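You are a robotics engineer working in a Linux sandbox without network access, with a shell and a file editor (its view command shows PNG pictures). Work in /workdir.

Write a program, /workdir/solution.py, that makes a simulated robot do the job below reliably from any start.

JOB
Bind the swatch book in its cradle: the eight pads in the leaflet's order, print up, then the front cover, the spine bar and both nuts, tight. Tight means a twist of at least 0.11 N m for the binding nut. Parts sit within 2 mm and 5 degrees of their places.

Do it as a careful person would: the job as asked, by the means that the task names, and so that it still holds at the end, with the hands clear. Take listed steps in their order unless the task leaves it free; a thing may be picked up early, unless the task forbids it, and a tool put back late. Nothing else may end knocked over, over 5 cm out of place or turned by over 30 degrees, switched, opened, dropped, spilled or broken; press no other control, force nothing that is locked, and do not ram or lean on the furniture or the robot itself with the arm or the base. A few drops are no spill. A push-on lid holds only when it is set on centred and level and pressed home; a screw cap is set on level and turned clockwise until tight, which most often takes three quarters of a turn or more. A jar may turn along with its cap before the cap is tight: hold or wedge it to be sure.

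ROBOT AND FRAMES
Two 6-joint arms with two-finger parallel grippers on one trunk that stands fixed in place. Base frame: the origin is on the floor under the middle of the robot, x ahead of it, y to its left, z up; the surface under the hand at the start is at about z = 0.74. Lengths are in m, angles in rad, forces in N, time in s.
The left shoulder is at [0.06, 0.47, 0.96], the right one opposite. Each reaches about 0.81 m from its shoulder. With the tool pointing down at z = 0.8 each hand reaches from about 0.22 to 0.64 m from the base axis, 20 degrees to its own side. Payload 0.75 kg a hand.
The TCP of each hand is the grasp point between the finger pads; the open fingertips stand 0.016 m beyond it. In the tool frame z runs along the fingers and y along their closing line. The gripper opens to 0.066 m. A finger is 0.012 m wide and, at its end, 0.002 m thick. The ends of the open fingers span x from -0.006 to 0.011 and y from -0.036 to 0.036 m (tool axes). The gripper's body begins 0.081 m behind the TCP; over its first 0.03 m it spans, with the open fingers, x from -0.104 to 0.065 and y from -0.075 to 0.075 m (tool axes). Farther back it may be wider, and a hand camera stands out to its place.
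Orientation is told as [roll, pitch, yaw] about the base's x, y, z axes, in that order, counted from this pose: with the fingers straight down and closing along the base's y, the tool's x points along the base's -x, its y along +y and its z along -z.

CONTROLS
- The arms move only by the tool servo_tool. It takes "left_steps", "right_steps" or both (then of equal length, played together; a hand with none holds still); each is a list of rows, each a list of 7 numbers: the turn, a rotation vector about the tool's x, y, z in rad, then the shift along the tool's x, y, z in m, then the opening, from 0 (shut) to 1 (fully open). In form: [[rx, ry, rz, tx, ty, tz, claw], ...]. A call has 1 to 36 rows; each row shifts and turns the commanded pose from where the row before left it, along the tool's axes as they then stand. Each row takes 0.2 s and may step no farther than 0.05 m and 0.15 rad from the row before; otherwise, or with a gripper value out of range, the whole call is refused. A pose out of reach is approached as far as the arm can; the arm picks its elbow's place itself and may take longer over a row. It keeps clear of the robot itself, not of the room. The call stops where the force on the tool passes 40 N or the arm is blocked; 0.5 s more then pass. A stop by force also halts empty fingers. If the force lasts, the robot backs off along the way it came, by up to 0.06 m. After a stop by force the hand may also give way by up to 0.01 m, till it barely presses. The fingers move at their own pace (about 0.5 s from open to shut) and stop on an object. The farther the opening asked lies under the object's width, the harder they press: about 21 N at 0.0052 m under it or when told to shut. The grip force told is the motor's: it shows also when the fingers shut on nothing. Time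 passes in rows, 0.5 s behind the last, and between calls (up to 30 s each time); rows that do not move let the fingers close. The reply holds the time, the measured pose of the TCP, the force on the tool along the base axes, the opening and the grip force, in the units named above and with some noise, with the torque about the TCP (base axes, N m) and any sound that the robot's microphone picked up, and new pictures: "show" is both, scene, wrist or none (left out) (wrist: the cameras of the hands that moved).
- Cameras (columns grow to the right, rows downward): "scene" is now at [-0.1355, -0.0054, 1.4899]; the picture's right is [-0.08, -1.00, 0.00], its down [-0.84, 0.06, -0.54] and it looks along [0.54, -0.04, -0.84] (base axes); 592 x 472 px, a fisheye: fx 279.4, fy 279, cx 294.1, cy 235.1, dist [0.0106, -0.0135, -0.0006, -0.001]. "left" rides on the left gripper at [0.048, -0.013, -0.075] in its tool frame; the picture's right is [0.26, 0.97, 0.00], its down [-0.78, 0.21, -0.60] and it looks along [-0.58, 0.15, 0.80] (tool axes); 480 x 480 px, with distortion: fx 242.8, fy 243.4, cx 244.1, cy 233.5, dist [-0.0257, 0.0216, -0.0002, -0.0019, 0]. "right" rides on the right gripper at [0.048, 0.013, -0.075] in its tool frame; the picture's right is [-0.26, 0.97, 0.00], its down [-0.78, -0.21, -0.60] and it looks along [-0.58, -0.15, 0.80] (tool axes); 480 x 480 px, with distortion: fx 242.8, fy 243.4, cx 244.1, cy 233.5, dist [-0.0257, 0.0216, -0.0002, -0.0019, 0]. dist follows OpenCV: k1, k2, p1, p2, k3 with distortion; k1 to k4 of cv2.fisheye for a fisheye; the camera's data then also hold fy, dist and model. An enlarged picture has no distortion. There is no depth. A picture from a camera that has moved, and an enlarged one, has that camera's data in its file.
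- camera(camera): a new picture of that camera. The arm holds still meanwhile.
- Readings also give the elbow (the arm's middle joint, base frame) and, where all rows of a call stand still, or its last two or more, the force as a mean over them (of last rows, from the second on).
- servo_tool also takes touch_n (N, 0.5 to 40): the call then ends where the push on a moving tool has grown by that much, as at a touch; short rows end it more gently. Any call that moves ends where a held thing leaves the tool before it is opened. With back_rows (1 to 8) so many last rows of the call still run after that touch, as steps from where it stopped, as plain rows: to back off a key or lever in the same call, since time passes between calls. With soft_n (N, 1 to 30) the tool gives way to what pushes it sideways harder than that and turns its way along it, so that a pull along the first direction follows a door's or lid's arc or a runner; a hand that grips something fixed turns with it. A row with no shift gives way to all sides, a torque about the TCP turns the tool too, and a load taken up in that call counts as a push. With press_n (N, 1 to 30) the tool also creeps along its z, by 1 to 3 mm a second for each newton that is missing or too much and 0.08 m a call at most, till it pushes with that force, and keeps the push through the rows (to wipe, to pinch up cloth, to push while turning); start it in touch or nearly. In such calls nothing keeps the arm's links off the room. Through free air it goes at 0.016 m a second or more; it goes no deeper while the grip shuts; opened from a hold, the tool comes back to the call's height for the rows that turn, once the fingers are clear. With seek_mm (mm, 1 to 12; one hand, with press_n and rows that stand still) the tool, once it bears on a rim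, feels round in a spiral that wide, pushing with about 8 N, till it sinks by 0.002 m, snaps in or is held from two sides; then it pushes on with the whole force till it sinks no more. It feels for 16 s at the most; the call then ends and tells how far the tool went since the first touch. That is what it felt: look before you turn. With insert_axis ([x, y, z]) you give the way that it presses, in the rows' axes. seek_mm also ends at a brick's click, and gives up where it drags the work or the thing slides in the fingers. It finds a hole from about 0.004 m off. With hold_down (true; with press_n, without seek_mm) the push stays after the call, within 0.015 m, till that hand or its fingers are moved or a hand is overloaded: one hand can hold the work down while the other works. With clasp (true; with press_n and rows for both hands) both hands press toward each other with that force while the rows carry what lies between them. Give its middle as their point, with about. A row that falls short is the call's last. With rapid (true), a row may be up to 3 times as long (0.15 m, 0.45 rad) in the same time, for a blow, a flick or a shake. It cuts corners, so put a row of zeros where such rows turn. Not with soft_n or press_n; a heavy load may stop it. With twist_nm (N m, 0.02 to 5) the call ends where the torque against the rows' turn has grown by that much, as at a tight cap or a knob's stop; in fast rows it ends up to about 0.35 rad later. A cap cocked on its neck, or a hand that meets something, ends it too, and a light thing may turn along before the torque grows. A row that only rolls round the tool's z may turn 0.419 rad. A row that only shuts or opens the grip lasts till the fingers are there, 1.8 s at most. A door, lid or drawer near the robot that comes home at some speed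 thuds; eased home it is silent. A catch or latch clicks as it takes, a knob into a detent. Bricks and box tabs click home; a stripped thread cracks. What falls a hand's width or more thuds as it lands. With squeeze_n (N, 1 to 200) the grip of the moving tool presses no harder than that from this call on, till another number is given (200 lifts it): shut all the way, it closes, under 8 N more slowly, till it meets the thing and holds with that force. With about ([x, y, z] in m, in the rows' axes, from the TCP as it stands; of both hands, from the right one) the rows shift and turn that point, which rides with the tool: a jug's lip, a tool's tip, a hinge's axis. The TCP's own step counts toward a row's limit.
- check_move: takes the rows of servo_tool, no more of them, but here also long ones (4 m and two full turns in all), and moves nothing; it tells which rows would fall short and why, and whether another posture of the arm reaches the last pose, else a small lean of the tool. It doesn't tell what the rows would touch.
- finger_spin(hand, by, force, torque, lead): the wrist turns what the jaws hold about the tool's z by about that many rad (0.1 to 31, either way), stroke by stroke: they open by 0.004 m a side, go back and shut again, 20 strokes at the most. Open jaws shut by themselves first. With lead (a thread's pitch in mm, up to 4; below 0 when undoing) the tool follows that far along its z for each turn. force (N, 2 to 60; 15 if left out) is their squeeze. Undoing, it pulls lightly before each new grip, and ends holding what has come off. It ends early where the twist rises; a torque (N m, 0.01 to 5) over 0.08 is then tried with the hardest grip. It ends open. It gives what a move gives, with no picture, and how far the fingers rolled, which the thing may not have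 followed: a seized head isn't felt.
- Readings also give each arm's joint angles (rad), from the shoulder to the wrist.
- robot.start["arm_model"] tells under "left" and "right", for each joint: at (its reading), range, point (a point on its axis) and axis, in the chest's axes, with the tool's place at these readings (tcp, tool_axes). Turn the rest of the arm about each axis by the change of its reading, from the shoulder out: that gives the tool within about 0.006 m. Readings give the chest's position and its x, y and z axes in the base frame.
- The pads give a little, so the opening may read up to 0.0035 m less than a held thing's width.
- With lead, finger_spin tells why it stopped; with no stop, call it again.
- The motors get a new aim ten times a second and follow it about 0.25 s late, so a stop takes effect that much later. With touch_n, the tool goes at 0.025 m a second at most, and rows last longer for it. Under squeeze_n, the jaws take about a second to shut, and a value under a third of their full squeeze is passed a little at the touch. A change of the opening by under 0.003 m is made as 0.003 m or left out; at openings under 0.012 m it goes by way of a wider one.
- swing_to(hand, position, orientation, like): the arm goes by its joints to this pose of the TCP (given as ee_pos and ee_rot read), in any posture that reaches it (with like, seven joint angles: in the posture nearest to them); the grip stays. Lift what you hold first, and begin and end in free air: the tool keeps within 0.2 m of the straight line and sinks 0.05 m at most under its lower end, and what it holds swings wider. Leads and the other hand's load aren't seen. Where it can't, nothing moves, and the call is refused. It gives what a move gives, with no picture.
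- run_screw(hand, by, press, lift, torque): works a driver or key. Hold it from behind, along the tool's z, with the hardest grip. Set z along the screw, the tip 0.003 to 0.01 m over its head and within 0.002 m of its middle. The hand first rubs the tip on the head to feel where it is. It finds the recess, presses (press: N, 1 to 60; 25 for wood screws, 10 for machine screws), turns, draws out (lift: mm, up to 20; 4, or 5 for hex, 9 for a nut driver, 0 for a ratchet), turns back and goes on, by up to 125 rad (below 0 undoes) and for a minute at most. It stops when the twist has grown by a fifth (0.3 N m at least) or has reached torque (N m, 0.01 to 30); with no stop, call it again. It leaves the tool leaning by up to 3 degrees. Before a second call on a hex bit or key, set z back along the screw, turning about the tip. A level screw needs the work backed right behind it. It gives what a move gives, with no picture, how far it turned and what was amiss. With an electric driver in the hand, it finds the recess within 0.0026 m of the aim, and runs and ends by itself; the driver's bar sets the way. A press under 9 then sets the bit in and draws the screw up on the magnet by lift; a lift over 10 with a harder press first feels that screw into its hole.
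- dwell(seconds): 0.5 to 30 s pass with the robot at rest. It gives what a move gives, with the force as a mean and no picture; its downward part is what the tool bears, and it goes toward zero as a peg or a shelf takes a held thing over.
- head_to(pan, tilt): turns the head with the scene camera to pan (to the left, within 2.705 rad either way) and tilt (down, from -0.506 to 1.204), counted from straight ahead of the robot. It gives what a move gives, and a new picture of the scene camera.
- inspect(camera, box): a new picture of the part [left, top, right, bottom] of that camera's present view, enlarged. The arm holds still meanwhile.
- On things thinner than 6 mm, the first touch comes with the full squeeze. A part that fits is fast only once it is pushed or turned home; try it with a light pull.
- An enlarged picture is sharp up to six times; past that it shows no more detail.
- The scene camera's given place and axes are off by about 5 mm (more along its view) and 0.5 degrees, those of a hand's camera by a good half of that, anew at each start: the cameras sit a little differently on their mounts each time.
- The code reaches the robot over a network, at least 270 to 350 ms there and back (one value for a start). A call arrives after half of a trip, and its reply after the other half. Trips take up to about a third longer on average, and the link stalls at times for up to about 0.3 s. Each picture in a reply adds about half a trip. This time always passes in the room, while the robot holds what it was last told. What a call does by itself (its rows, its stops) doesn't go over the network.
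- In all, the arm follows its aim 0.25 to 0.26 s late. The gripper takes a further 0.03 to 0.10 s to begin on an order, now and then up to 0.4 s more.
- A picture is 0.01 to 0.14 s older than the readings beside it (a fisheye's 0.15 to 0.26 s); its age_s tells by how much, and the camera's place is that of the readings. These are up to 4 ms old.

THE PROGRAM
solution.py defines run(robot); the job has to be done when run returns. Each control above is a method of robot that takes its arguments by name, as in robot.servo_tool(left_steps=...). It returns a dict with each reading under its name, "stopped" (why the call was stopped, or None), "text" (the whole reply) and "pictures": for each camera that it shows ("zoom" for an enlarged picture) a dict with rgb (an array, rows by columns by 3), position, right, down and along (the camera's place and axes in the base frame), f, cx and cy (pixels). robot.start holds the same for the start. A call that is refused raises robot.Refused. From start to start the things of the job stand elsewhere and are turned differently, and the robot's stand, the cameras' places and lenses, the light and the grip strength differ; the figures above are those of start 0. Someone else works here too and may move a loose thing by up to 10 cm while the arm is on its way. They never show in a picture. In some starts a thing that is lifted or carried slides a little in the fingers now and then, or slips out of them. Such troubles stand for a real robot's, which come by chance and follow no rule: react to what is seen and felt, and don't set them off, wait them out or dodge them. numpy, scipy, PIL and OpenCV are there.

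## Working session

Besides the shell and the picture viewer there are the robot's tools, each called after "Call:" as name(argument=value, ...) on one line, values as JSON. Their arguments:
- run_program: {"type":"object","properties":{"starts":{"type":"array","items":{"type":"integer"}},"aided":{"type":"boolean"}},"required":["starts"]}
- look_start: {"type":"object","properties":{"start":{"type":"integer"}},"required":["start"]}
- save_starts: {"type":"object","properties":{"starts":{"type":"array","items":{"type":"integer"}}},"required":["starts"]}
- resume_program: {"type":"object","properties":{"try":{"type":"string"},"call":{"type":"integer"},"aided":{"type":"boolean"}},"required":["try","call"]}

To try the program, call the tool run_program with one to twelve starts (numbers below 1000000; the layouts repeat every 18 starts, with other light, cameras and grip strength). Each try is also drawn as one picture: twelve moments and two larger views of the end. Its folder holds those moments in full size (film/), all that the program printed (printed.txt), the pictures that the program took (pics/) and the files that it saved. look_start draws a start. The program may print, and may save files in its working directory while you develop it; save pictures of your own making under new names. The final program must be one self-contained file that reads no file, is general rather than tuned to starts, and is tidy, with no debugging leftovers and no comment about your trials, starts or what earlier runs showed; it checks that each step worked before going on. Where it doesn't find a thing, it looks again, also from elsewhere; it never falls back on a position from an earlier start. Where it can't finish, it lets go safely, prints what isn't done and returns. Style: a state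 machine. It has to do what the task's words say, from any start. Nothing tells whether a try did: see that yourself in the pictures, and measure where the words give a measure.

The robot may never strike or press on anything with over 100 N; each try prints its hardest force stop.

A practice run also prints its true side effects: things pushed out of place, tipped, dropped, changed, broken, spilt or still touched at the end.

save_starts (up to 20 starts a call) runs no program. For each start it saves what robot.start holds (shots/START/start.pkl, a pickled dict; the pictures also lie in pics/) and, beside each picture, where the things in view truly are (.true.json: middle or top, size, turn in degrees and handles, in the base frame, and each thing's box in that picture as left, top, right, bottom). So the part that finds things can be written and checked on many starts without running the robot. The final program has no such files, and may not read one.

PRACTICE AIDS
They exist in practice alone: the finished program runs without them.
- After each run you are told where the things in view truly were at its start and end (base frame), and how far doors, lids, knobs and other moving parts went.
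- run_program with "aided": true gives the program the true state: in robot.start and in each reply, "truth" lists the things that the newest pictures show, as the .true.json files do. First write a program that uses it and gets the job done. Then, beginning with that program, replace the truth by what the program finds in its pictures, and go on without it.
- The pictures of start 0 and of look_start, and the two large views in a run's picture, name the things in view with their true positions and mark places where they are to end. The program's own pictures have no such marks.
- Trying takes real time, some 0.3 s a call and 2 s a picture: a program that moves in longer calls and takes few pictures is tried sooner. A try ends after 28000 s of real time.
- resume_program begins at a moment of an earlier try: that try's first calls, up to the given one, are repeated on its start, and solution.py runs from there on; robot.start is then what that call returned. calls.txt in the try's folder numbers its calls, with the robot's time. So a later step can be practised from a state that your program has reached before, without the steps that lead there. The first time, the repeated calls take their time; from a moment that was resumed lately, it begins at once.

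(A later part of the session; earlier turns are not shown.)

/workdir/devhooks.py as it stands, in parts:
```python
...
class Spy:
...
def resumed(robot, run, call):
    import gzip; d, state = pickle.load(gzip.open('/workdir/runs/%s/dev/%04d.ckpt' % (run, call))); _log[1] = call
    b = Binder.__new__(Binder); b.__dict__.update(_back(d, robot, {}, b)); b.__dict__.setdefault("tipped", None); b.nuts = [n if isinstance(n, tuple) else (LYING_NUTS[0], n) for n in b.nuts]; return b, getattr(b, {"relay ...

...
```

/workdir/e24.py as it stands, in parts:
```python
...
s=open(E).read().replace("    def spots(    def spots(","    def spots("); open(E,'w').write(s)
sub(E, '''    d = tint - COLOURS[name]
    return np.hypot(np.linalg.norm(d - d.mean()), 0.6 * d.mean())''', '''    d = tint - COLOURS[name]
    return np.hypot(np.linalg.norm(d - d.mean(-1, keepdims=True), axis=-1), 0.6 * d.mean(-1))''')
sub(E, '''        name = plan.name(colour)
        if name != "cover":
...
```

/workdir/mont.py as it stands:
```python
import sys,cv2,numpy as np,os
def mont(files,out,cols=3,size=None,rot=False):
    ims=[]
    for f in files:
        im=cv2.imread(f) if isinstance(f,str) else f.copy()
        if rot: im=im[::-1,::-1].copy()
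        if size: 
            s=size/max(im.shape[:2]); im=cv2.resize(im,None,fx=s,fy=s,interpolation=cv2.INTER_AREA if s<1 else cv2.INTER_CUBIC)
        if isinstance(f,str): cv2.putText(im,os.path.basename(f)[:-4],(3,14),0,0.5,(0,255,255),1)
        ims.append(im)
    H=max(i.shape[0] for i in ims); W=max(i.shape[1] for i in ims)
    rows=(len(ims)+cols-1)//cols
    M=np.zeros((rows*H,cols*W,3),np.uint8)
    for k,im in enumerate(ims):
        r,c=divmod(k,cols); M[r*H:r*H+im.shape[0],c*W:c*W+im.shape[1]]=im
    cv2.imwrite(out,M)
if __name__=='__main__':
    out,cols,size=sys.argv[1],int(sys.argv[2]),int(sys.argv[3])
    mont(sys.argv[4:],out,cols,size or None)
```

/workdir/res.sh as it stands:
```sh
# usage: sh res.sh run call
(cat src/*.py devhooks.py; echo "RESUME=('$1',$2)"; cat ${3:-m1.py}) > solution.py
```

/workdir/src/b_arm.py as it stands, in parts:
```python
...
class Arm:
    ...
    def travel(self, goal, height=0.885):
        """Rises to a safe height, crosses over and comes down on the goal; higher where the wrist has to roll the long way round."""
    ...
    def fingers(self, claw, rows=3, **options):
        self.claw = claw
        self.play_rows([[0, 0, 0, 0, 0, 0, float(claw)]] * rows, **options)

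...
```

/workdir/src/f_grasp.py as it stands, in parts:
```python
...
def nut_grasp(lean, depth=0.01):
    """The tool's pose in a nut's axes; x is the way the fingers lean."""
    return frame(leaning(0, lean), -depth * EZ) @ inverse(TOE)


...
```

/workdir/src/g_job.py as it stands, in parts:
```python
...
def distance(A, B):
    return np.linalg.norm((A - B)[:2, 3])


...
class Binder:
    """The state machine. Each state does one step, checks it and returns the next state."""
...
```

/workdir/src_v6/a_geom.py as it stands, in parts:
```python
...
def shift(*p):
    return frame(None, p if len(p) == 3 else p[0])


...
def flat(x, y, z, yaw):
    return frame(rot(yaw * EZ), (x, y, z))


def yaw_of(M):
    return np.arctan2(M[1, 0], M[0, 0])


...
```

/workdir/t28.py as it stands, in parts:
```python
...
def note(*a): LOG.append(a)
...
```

```bash
cd /workdir && cat > m6.py <<'EOF'

def run(robot):
    b,state=resumed(Spy(robot),*RESUME)
    rng=np.random.default_rng(RESUME[1]); left=[DROPS]
    choose_nut=Binder.choose_nut
    def pref(s):
        if FAR[0] is None: FAR[0]=max((n for n in s.nuts if not n[0].tilt),key=lambda n:n[1][0,3],default=(0,shift(9,9,9)))[1]
        s.nuts=[n for n in s.nuts if distance(n[1],FAR[0])>0.012] or s.nuts
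        return choose_nut(s)
    pref.__name__='choose_nut'
    Binder.choose_nut=pref
    def drop(s):
        if not left[0]: return None
        left[0]-=1; arm=s.arm; s.troubles=0; s.misses=[]
        p=[rng.uniform(0.4,0.5),rng.uniform(-0.42,-0.3),rng.uniform(0.8,0.83)]
        arm.travel(flat(*p,yaw_of(s.origin))@nut_grasp(rng.uniform(0.0,0.8)),0.86); arm.fingers(0.62); note('DROP',np.array(p)*1e3)
        arm.held=None
        return s.recover
    drop.__name__='set_nut'
    Binder.set_nut=drop
    b.run(state)
FAR=[None]
DROPS=4
EOF
grep -n "==" runs/044_start79/log.txt | sed -n '50,80p'; sh res.sh 044_start79 514 m6.py
```

```text
365: 372 == check_plate ['white'] t=831 real=746
367: 374 == choose_plate ['cover'] t=833 real=748
372: 374 == pick ['cover'] t=833 real=748
381: 383 == thread ['cover'] t=850 real=762
393: 397 == check_plate ['cover'] t=881 real=796
395: 399 == choose_plate ['bar'] t=882 real=797
400: 399 == pick ['bar'] t=882 real=797
409: 408 == thread ['bar'] t=900 real=810
417: 418 == check_plate ['bar'] t=920 real=836
419: 420 == survey ['first nut'] t=922 real=838
421: 424 == choose_nut ['first nut'] t=927 real=847
423: 424 == pick ['first nut'] t=927 real=847
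433: 434 == set_nut ['first nut'] t=951 real=861
464: 498 == recover ['first nut'] t=1049 real=1031
467: 502 == recover ['first nut'] t=1054 real=1052
474: 514 == survey ['first nut'] t=1079 real=1115
476: 518 == choose_nut ['first nut'] t=1083 real=1125
478: 518 == pick ['first nut'] t=1083 real=1126
489: 529 == set_nut ['first nut'] t=1111 real=1143
501: 542 == recover ['first nut'] t=1134 real=1165
511: 557 == survey ['first nut'] t=1166 real=1189
513: 561 == choose_nut ['first nut'] t=1170 real=1198
515: 561 == pick ['first nut'] t=1170 real=1199
527: 573 == set_nut ['first nut'] t=1201 real=1216
538: 585 == recover ['first nut'] t=1220 real=1234
543: 594 == survey ['first nut'] t=1242 real=1250
545: 598 == choose_nut ['first nut'] t=1247 real=1260
547: 598 == pick ['first nut'] t=1247 real=1260
557: 608 == set_nut ['first nut'] t=1275 real=1276
569: 622 == recover ['first nut'] t=1297 real=1295
580: 638 == survey ['first nut'] t=1332 real=1322
```

```bash
cd /workdir && grep -n "==" runs/048_start98/log.txt | tail -16; grep "==" runs/048_start98/log.txt | grep set_nut | head -1
```

```text
303: 323 == check_plate ['cover'] t=739 real=771
305: 325 == choose_plate ['bar'] t=740 real=773
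308: 325 == pick ['bar'] t=740 real=773
317: 334 == thread ['bar'] t=758 real=789
331: 351 == check_plate ['bar'] t=788 real=881
333: 353 == survey ['first nut'] t=790 real=883
335: 357 == choose_nut ['first nut'] t=797 real=896
337: 357 == pick ['first nut'] t=797 real=897
346: 366 == set_nut ['first nut'] t=822 real=913
374: 401 == screw ['first nut'] t=885 real=1116
493: 626 == choose_nut ['second nut'] t=1438 real=2736
495: 626 == pick ['second nut'] t=1438 real=2737
506: 638 == set_nut ['second nut'] t=1465 real=2756
529: 668 == screw ['second nut'] t=1524 real=2858
650: 896 == screw ['first nut again'] t=2065 real=4460
675: 933 == finish [] t=2156 real=4576
 366 == set_nut ['first nut'] t=822 real=913
```

Call:
resume_program(try="044_start79", call=514)

```text
start 79: the program ran to its end; ended at 1598 s after 211 calls; force stops 1, the hardest at 40 N; side effects: swatch back tipped; swatch nut0 is still touched; picture: runs/050_start79/film.png
truly, at the start (base frame, m): purple swatch pad middle [0.511, -0.249, 0.76], turned -88.0 degrees; blue swatch pad middle [0.458, 0.165, 0.76], turned -98.0 degrees; green swatch pad middle [0.624, 0.141, 0.76], turned -98.0 degrees; yellow swatch pad middle [0.343, -0.256, 0.76], turned -88.0 degrees; orange swatch pad middle [0.375, 0.178, 0.76], turned -98.0 degrees; red swatch pad middle [0.595, -0.246, 0.76], turned -88.0 degrees; pink swatch pad middle [0.541, 0.153, 0.76], turned -98.0 degrees; white swatch pad middle [0.427, -0.252, 0.76], turned -88.0 degrees; front cover middle [0.37, -0.03, 0.759], turned -97.0 degrees; spine bar middle [0.454, -0.041, 0.759], turned -97.0 degrees; binding nut middle [0.371, -0.366, 0.746], turned 69.0 degrees; binding nut middle [0.61, -0.436, 0.746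], turned 108.0 degrees; pad rest middle [0.469, -0.251, 0.749], turned -88.0 degrees; cover rest middle [0.409, -0.035, 0.749], turned -97.0 degrees; back cover middle [0.568, -0.06, 0.791], turned -90.0 degrees; pad rest middle [0.499, 0.159, 0.749], turned -98.0 degrees
truly, at the end (base frame, m): purple swatch pad middle [0.361, -0.131, 0.781], turned 8.0 degrees; blue swatch pad middle [0.361, -0.132, 0.776], turned 8.0 degrees; green swatch pad middle [0.361, -0.134, 0.771], turned 8.0 degrees; yellow swatch pad middle [0.362, -0.135, 0.766], turned 8.0 degrees; orange swatch pad middle [0.361, -0.137, 0.761], turned 8.0 degrees; red swatch pad middle [0.362, -0.138, 0.757], turned 8.0 degrees; pink swatch pad middle [0.362, -0.14, 0.752], turned 8.0 degrees; white swatch pad middle [0.362, -0.141, 0.747], turned 8.0 degrees; front cover middle [0.364, -0.143, 0.743], turned 8.0 degrees; spine bar middle [0.361, -0.174, 0.741], turned 1.0 degrees; binding nut middle [0.371, -0.028, 0.787], turned 154.0 degrees; binding nut middle [0.61, -0.436, 0.746], turned 108.0 degrees; cover rest middle [0.411, -0.032, 0.749], turned -97.0 degrees; back cover middle [0.362, -0.135, 0.765], turned 8.0 degrees; pad rest middle [0.501, 0.15, 0.749], turned -103.0 degrees; pad rest middle [0.469, -0.251, 0.749], turned -88.0 degrees
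```

```bash
cd /workdir && grep -v "hover\|sink\|dip" runs/050_start79/log.txt | cut -c1-230 | head -120; ls runs/050_start79/dev | grep -v ckpt | tr '\n' ' '
```

```text
 514 == survey ['first nut'] t=0 real=888
 518   nut? 1 0 [ 600.2  -442.41  751.81] 3.124e-10 [0.78 0.79 0.82 0.   0.   0.  ]
 518   nut? 0.8388 90 [ 365.21 -367.83  751.75] -110.7 [0.68 0.75 0.78 0.   0.01 0.01]
 518   nut? 0.7342 47 [ 290.52 -187.1   752.01] 17.95 [0.   0.   0.57 0.   0.06 0.09]
 518   nut? 0.7479 47 [ 284.49 -153.83  752.02] 176.1 [0.   0.   0.41 0.07 0.18 0.19]
 518   nut? 0.7256 47 [387.64 505.98 752.05] 39.81 [0.79 0.81 0.9  0.73 0.88 0.91]
 518   nut? 0.7782 47 [430.05 510.79 752.1 ] 65.41 [0.82 0.86 0.9  0.78 0.9  0.98]
 518 survey [] {'back': [0.562, -0.067, 0.764]} [(np.float64(0.0), array([ 600.2 , -442.41,  751.81])), (np.float64(1.5707963267948966), array([ 365.21, -367.83,  751.75]))]
 518 == choose_nut ['first nut'] t=1083 real=893
 518 == choose_tipped ['first nut'] t=1083 real=893
 518 tipped plan 0.9163 right [  90.   -35.  -110.7   80. ]
 518 == pick ['first nut'] t=1083 real=893
 522 above right [-0.21  1.7  -0.19  0.07  0.5  36.9 ] 0.6719 * [96.5  71.61 24.89]
 526 down right [-0.61  0.09 -0.23 -0.03  0.39 -3.23] 0.8494  None
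 529 at grasp [ 1.31  1.1   0.21 -7.34 -0.29  0.  ]
 530 width 0.0176
 531 == relay ['first nut'] t=1127 real=914
 541 == survey ['first nut'] t=1156 real=936
 545   nut? 1 0 [ 600.18 -442.42  751.81] -2.726e-10 [0.79 0.79 0.83 0.   0.   0.  ]
 545   nut? 0.7024 47 [ 291.64 -169.2   751.94] 125.9 [0.   0.01 0.68 0.   0.05 0.08]
 545   nut? 0.7677 47 [ 286.34 -135.74  751.92] 23.75 [0.   0.   0.58 0.08 0.15 0.2 ]
 545   nut? 0.9242 0 [362.79 -32.59 771.02] 1.273e-08 [0.76 0.77 0.79 0.38 0.41 0.41]
 545   nut? 0.7256 47 [387.56 506.15 752.04] 39.4 [0.77 0.8  0.9  0.76 0.88 0.91]
 545   nut? 0.8085 47 [430.04 510.81 752.13] 64.18 [0.83 0.86 0.89 0.79 0.92 0.96]
 545 survey [] {'back': [0.562, -0.067, 0.764]} [(np.float64(0.0), array([ 600.18, -442.42,  751.81])), (np.float64(0.0), array([362.79, -32.59, 771.02]))]
 545 == choose_nut ['first nut'] t=1163 real=942
 545 nut plan 0.8768 right True [42. 85. 50.]
 545 == pick ['first nut'] t=1163 real=943
 547 above right [-1.78 -0.61 -0.03 -0.01  0.04  0.  ] 1  [249.95 246.75 234.62]
 549 down right [-0.04  0.22 -0.03 -0.12  0.2   0.  ] 1  None
 552 at grasp [-0.19 -0.36 -0.23  6.27  9.   -8.81]
 553 width 0.0178
 555 held right [ 0.58  0.57 -0.03  0.16  0.02  0.  ] 1  None
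 555 == set_nut ['first nut'] t=1185 real=955
 557 DROP [ 467.7  -323.41  804.87]
 557 == recover ['first nut'] t=1193 real=961
 559 == survey ['first nut'] t=1196 real=963
 563   nut? 1 0 [ 600.21 -442.41  751.8 ] -3.516e-09 [0.78 0.79 0.83 0.   0.   0.  ]
 563   nut? 0.8471 90 [ 439.69 -331.95  751.59] -99.58 [0.7  0.78 0.81 0.   0.   0.08]
 563   nut? 0.7433 47 [ 293.23 -173.66  752.01] 5.268 [0.   0.   0.31 0.   0.04 0.09]
 563   nut? 0.7036 47 [ 286.38 -135.99  751.95] 24.73 [0.   0.   0.63 0.08 0.16 0.25]
 563   nut? 0.7412 47 [387.5  506.12 752.03] 39.36 [0.78 0.81 0.9  0.74 0.88 0.9 ]
 563   nut? 0.7176 47 [430.99 510.54 752.13] 64.3 [0.84 0.87 0.9  0.78 0.91 0.97]
 563 survey [] {'back': [0.562, -0.067, 0.764]} [(np.float64(0.0), array([ 600.21, -442.41,  751.8 ])), (np.float64(1.5707963267948966), array([ 439.69, -331.95,  751.59]))]
 563 == choose_nut ['first nut'] t=1200 real=969
 563 == choose_tipped ['first nut'] t=1200 real=969
 563 tipped plan 0.9163 right [ 90.   -35.   -99.58  80.  ]
 563 == pick ['first nut'] t=1200 real=969
 567 above right [-0.82  1.34 -0.16  0.09  0.78 20.  ] 0.8281 * [86.78 63.18 20.67]
 570 down right [-0.1   0.1  -0.16  0.04  0.39 -9.45] 0.82 * None
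 573 at grasp [ 0.57 -0.49  0.81 -5.22 -8.67  9.74]
 574 width 0.0178
 575 == relay ['first nut'] t=1240 real=989
 589 == survey ['first nut'] t=1282 real=1028
 593   nut? 0.9833 0 [ 600.21 -442.42  751.81] 9.264e-11 [0.79 0.8  0.83 0.   0.   0.  ]
 593   nut? 0.7176 47 [ 291.77 -170.56  751.91] -115.5 [0.   0.06 0.64 0.   0.06 0.09]
 593   nut? 0.9394 0 [363.76 -30.94 770.98] 1.996e-08 [0.76 0.78 0.79 0.38 0.41 0.42]
 593   nut? 0.8037 90 [389.18 508.01 752.1 ] 129.9 [0.83 0.88 0.91 0.81 0.91 0.93]
 593   nut? 0.7479 47 [432.29 509.69 752.16] 64.24 [0.83 0.88 0.9  0.79 0.89 0.93]
 593 survey [] {'back': [0.562, -0.067, 0.764]} [(np.float64(0.0), array([ 600.21, -442.42,  751.81])), (np.float64(0.0), array([363.76, -30.94, 770.98]))]
 593 == choose_nut ['first nut'] t=1289 real=1036
 593 nut plan 0.8768 right True [42. 85. 50.]
 593 == pick ['first nut'] t=1289 real=1037
 595 above right [-1.85 -0.49  0.   -0.01  0.01 -0.  ] 1  [245.99 243.11 232.04]
 597 down right [ 0.07 -0.03 -0.06 -0.14  0.23  0.  ] 1  None
 600 at grasp [ -0.17  -1.32   0.27   4.77  14.79 -10.43]
 601 width 0.0178
 603 held right [ 0.12  0.46 -0.04  0.09  0.11  0.  ] 1  None
 603 == set_nut ['first nut'] t=1311 real=1054
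 605 DROP [ 478.22 -317.34  822.64]
 605 == recover ['first nut'] t=1319 real=1060
 607 == survey ['first nut'] t=1322 real=1062
 611   nut? 0.9697 0 [ 440.39 -342.64  751.73] 7.299e-09 [0.76 0.79 0.8  0.   0.   0.  ]
 611   nut? 1 0 [ 600.2  -442.42  751.8 ] -8.608e-10 [0.79 0.8  0.81 0.   0.   0.  ]
 611   nut? 0.7256 47 [387.56 506.13 752.06] 39.83 [0.77 0.8  0.9  0.74 0.89 0.91]
 611   nut? 0.7782 47 [429.99 510.73 752.12] 64.34 [0.85 0.86 0.9  0.78 0.89 0.97]
 611 survey [] {'back': [0.562, -0.067, 0.764]} [(np.float64(0.0), array([ 600.2 , -442.42,  751.8 ])), (np.float64(0.0), array([ 440.39, -342.64,  751.73]))]
 611 == choose_nut ['first nut'] t=1325 real=1067
 611 nut plan 1.053 right True [42. 70. 50.]
 611 == pick ['first nut'] t=1325 real=1067
 613 above right [ 0.08  0.72 -0.01 -0.01  0.02  0.  ] 1  [253.87 253.8  230.06]
 616 down right [ 0.54 -0.62  0.01  0.04 -0.03 -0.  ] 1  None
 618 at grasp [ 0.13  0.17 -0.57 -0.39  2.87 -4.82]
 619 width 0.0178
 621 held right [-0.05 -0.47  0.01  0.39 -1.16 -0.  ] 1  None
 621 == set_nut ['first nut'] t=1348 real=1081
 623 DROP [ 455.63 -342.79  822.57]
 623 == recover ['first nut'] t=1353 real=1085
 625 == survey ['first nut'] t=1357 real=1087
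 629   nut? 0.9059 90 [ 443.41 -420.06  751.52] -169.2 [0.72 0.74 0.8  0.   0.   0.01]
 629   nut? 1 0 [ 600.21 -442.41  751.81] -2.552e-09 [0.78 0.79 0.82 0.   0.   0.  ]
 629   nut? 0.7168 47 [ 292.66 -171.31  752.  ] -90.55 [0.   0.   0.76 0.   0.06 0.09]
 629 survey [] {'back': [0.562, -0.067, 0.764]} [(np.float64(0.0), array([ 600.21, -442.41,  751.81])), (np.float64(1.5707963267948966), array([ 443.41, -420.06,  751.52]))]
 629 == choose_nut ['first nut'] t=1360 real=1092
 629 == choose_tipped ['first nut'] t=1360 real=1092
 629 tipped plan 3.532 right [  90.     -5.   -169.23   50.  ]
 629 == pick ['first nut'] t=1360 real=1092
 631 above right [ -1.25   0.29  -0.09   0.03   0.44 -11.68] 0.8719  [105.73  78.81  34.25]
 633 down right [ -0.75  -0.25  -0.13   0.03   0.6  -15.71] 0.9429  None
 635 at grasp [  2.43   1.02  -0.29   0.04   3.52 -13.79]
 636 width 0.0178
 637 == relay ['first nut'] t=1381 real=1105
 646 == survey ['first nut'] t=1406 real=1126
 650   nut? 0.9833 0 [ 600.17 -442.45  751.81] 2.158e-10 [0.78 0.8  0.83 0.   0.   0.  ]
 650   nut? 0.9465 47 [364.81 -30.24 770.91] 76.71 [0.82 0.88 0.88 0.4  0.41 0.42]
 650   nut? 0.7164 47 [ 286.36 -135.78  751.9 ] 23.77 [0.   0.   0.59 0.08 0.17 0.21]
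 650   nut? 0.7569 47 [387.61 505.93 752.03] 39.6 [0.77 0.81 0.89 0.73 0.87 0.91]
 650   nut? 0.7782 47 [432.89 509.17 752.13] 62.75 [0.84 0.87 0.9  0.78 0.9  0.92]
 650 survey [] {'back': [0.562, -0.067, 0.764]} [(np.float64(0.0), array([ 600.17, -442.45,  751.81])), (np.float64(0.8203047484373349), array([364.81, -30.24, 770.91]))]
 650 == choose_nut ['first nut'] t=1413 real=1133
 650 == choose_tipped ['first nut'] t=1413 real=1133
 650 tipped plan 0.4568 right [47.   -5.   76.71 43.  ]
 650 == pick ['first nut'] t=1413 real=1134
 652 above right [-0.47 -1.   -0.05 -0.11  0.05 53.35] 0.835 * [231.18 165.48  59.09]
 655 down right [ 0.09 -0.04 -0.11  0.01 -0.04 97.27] 0.835 * None
 657 at grasp [-0.85 -1.28 -0.59  7.74 -1.94 91.96]
 658 width 0.0176
 659 == relay ['first nut'] t=1438 real=1149
 667 == survey ['first nut'] t=1456 real=1165
 671   nut? 1 0 [ 600.2  -442.41  751.8 ] -2.134e-09 [0.78 0.8  0.82 0.   0.   0.  ]
0518_001_plan.jpg 0522_002_above.jpg 0526_003_down.jpg 0545_004_plan.jpg 0547_005_above.jpg 0549_006_down.jpg 0555_007_held.jpg 0563_008_plan.jpg 0567_009_above.jpg 0570_010_down.jpg 0593_011_plan.jpg 0595_012_above.jpg 0597_013_down.jpg 0603_014_held.jpg 0611_015_plan.jpg 0613_016_above.jpg 0616_017_down.jpg 0621_018_held.jpg 0629_019_plan.jpg 0631_020_above.jpg 0633_021_down.jpg 0650_022_plan.jpg 0652_023_above.jpg 0655_024_down.jpg 0671_025_plan.jpg 0673_026_above.jpg 0676_027_down.jpg 0681_028_held.jpg 0689_029_plan.jpg 0693_030_above.jpg 0695_031_down.jpg 0715_032_plan.jpg 0717_033_above.jpg 0720_034_down.jpg 0725_035_held.jpg 
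```

View /workdir/runs/050_start79/film.png

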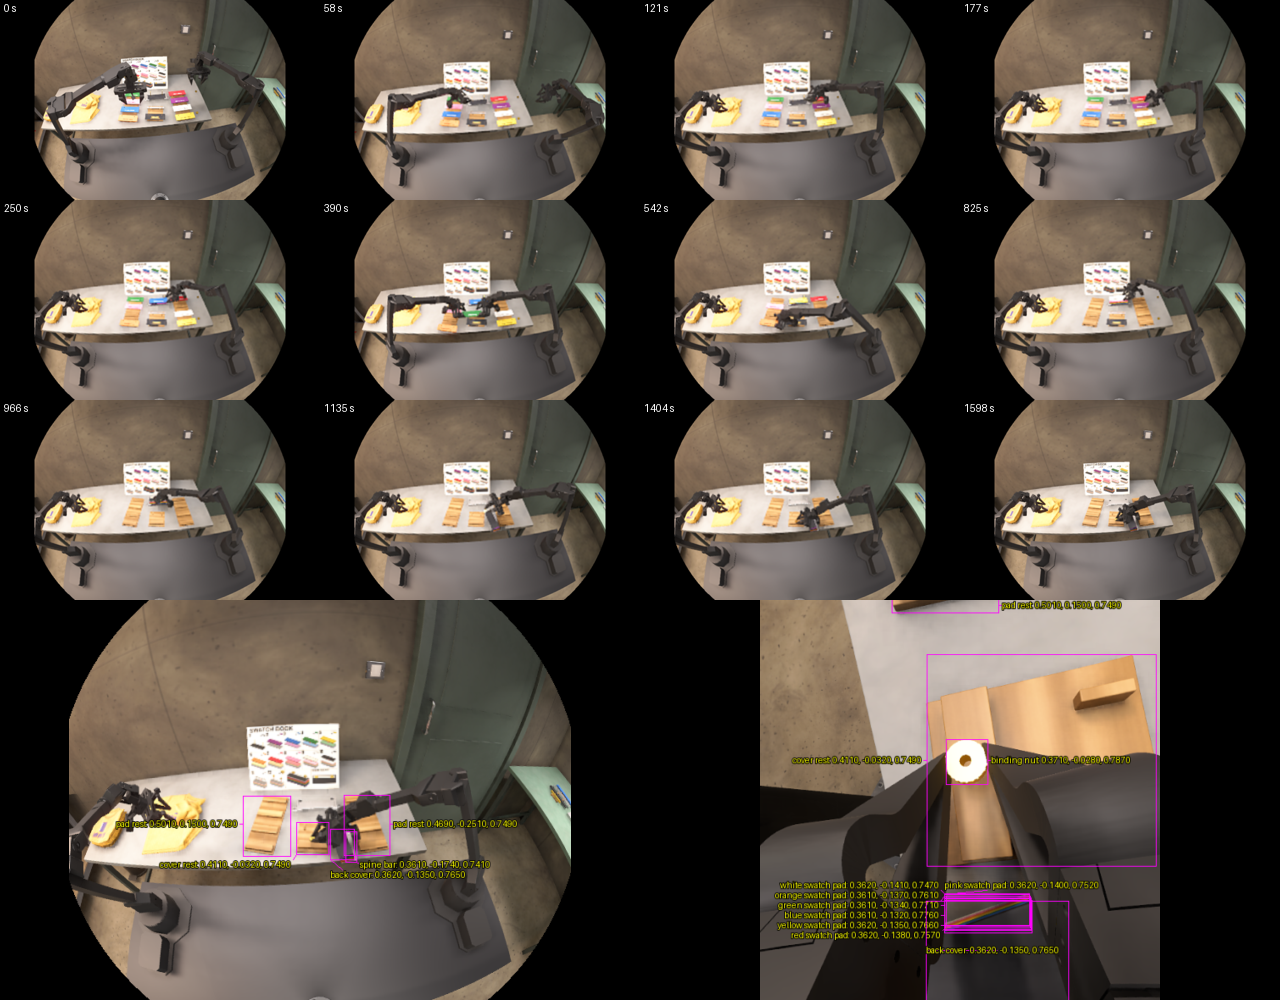

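```bash
cd /workdir && grep -v "hover\|sink\|dip\|nut?" runs/050_start79/log.txt | cut -c1-230 | tail -42; python mont.py tmp/m.jpg 4 400 $(ls runs/050_start79/dev/* | grep -E "0522|0526|0567|0570|0631|0633|0652|0655|0693|0695|0717|0720")
```

```text
 650 tipped plan 0.4568 right [47.   -5.   76.71 43.  ]
 650 == pick ['first nut'] t=1413 real=1134
 652 above right [-0.47 -1.   -0.05 -0.11  0.05 53.35] 0.835 * [231.18 165.48  59.09]
 655 down right [ 0.09 -0.04 -0.11  0.01 -0.04 97.27] 0.835 * None
 657 at grasp [-0.85 -1.28 -0.59  7.74 -1.94 91.96]
 658 width 0.0176
 659 == relay ['first nut'] t=1438 real=1149
 667 == survey ['first nut'] t=1456 real=1165
 671 survey [] {'back': [0.562, -0.067, 0.764]} [(np.float64(0.0), array([ 600.2 , -442.41,  751.8 ])), (np.float64(0.0), array([365.62, -30.07, 771.03]))]
 671 == choose_nut ['first nut'] t=1461 real=1171
 671 nut plan 0.8768 right True [42. 85. 50.]
 671 == pick ['first nut'] t=1461 real=1172
 673 above right [-1.5  -0.25 -0.03 -0.03  0.05  0.  ] 1  [254.54 254.46 246.45]
 676 down right [-0.24 -0.2  -0.03 -0.07  0.09  0.  ] 1  None
 678 at grasp [-1.19 -1.38 -0.62  4.59 10.83 -5.46]
 679 width 0.0178
 681 held right [ 0.33  0.8  -0.01  0.08 -0.41 -0.  ] 1  None
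 681 == set_nut ['first nut'] t=1487 real=1187
 683 DROP [ 406.39 -358.16  818.09]
 683 == recover ['first nut'] t=1494 real=1193
 685 == survey ['first nut'] t=1498 real=1195
 689 survey [] {'back': [0.562, -0.067, 0.764]} [(np.float64(0.0), array([ 600.16, -442.42,  751.81])), (np.float64(0.8203047484373349), array([ 444.08, -408.25,  751.81]))]
 689 == choose_nut ['first nut'] t=1501 real=1201
 689 == choose_tipped ['first nut'] t=1501 real=1201
 689 tipped plan 0.4162 right [  47.     -5.   -108.25   43.  ]
 689 == pick ['first nut'] t=1501 real=1201
 693 above right [ -0.9    1.4   -0.11  -0.09   0.1  -53.08] 0.865  [109.03  81.    27.78]
 695 down right [ -0.22   0.34  -0.13  -0.11  -0.09 -10.53] 0.97  None
 698 at grasp [  0.52   1.04  -0.22  -4.41  -1.92 -21.03]
 699 width 0.0176
 700 == relay ['first nut'] t=1537 real=1223
 711 == survey ['first nut'] t=1565 real=1251
 715 survey [] {'back': [0.562, -0.067, 0.764]} [(np.float64(0.0), array([ 600.22, -442.4 ,  751.8 ])), (np.float64(0.0), array([366.02, -29.78, 770.99]))]
 715 == choose_nut ['first nut'] t=1571 real=1259
 715 nut plan 0.8768 right True [42. 85. 50.]
 715 == pick ['first nut'] t=1571 real=1259
 717 above right [-1.86 -0.14 -0.03 -0.03  0.07  0.  ] 1  [254.5  254.38 249.35]
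 720 down right [ 0.36 -0.23 -0.06 -0.07  0.24  0.  ] 1  None
 722 at grasp [-0.85 -1.09 -0.14  2.24  9.07 -9.09]
 723 width 0.0178
 725 held right [ 0.34  0.75 -0.03 -0.06 -0.09  0.  ] 1  None
 725 == set_nut ['first nut'] t=1597 real=1275
```

View /workdir/tmp/m.jpg

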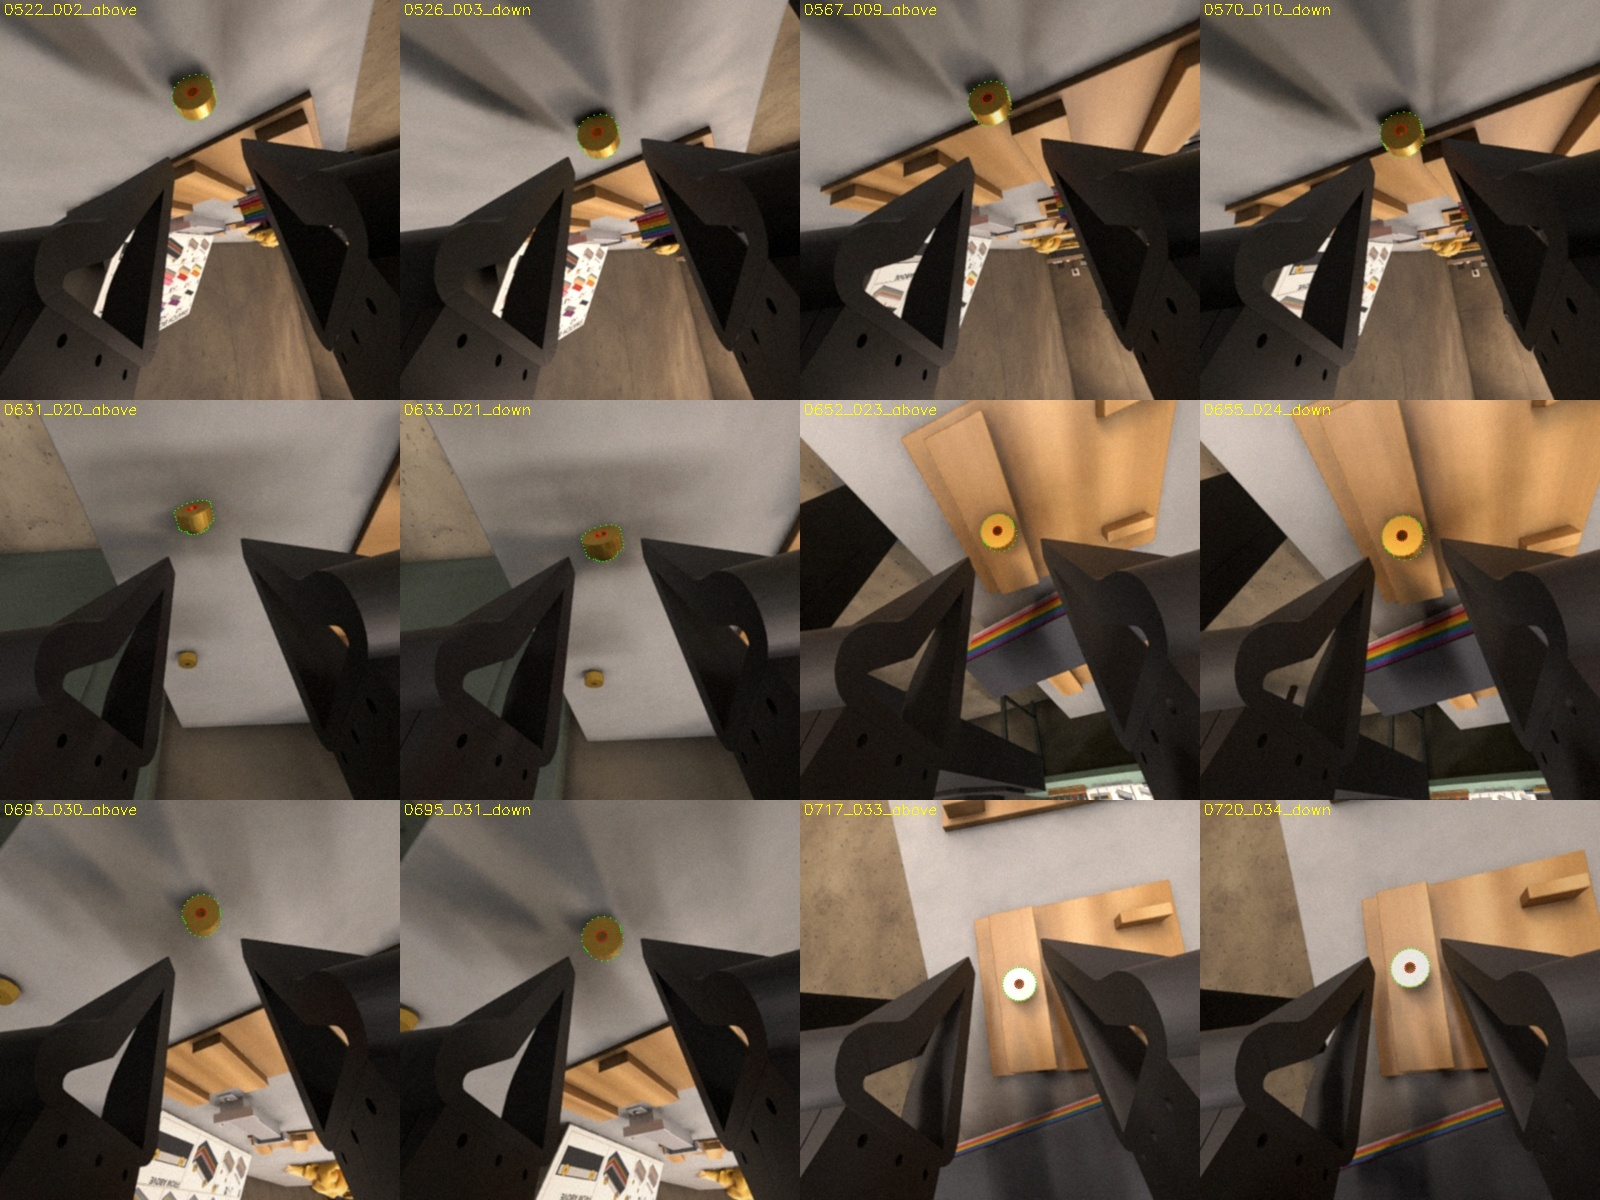

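```bash
cd /workdir && sed -i 's/DROPS=4/DROPS=7/' m6.py && sh res.sh 048_start98 366 m6.py
```

```text
(no output)
```

Call:
resume_program(try="048_start98", call=366)

```text
start 98: the program ran to its end; ended at 1669 s after 389 calls; force stops 0; side effects: none; picture: runs/051_start98/film.png
truly, at the start (base frame, m): purple swatch pad middle [0.509, -0.257, 0.76], turned -99.0 degrees; blue swatch pad middle [0.398, 0.227, 0.76], turned -113.0 degrees; green swatch pad middle [0.552, 0.161, 0.76], turned -113.0 degrees; yellow swatch pad middle [0.343, -0.231, 0.76], turned -99.0 degrees; orange swatch pad middle [0.32, 0.26, 0.76], turned -113.0 degrees; red swatch pad middle [0.592, -0.269, 0.76], turned -99.0 degrees; pink swatch pad middle [0.475, 0.194, 0.76], turned -113.0 degrees; white swatch pad middle [0.426, -0.244, 0.76], turned -99.0 degrees; front cover middle [0.321, -0.045, 0.759], turned -92.0 degrees; spine bar middle [0.406, -0.048, 0.759], turned -92.0 degrees; binding nut middle [0.431, -0.389, 0.746], turned -83.0 degrees; binding nut middle [0.51, -0.371, 0.746], turned 97.0 degrees; cover rest middle [0.361, -0.046, 0.749], turned -92.0 degrees; pad rest middle [0.467, -0.25, 0.749], turned -99.0 degrees; back cover middle [0.518, -0.01, 0.791], turned -90.0 degrees; pad rest middle [0.436, 0.211, 0.749], turned -113.0 degrees
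truly, at the end (base frame, m): purple swatch pad middle [0.518, -0.01, 0.767], turned -90.0 degrees; blue swatch pad middle [0.517, -0.01, 0.772], turned -90.0 degrees; green swatch pad middle [0.518, -0.01, 0.777], turned -90.0 degrees; yellow swatch pad middle [0.518, -0.01, 0.782], turned -90.0 degrees; orange swatch pad middle [0.518, -0.01, 0.787], turned -90.0 degrees; red swatch pad middle [0.518, -0.01, 0.792], turned -90.0 degrees; pink swatch pad middle [0.518, -0.01, 0.797], turned -90.0 degrees; white swatch pad middle [0.518, -0.01, 0.802], turned -90.0 degrees; front cover middle [0.518, -0.01, 0.806], turned -90.0 degrees; spine bar middle [0.534, -0.01, 0.809], turned -90.0 degrees; binding nut middle [0.319, -0.048, 0.767], turned -10.0 degrees; binding nut middle [0.534, 0.04, 0.817], turned 43.0 degrees; pad rest middle [0.467, -0.25, 0.749], turned -99.0 degrees; yellow t-shirt middle [0.508, 0.658, 0.753], its own corners (two of the hem, then the upper outer ends) [[0.301, 0.792, 0.742], [0.441, 0.493, 0.744], [0.535, 0.533, 0.741], [0.646, 0.878, 0.742]], the middle of its top edge [0.636, 0.587, 0.742], 58% lying open; pad rest middle [0.436, 0.211, 0.749], turned -113.0 degrees
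In survey: not found: nut
In survey: not found: nut
In survey: not found: nut
In survey: not found: nut
In survey: not found: nut
In pick: the second nut isn't where it was
In survey: not found: nut
Not done: second nut, first nut again
```

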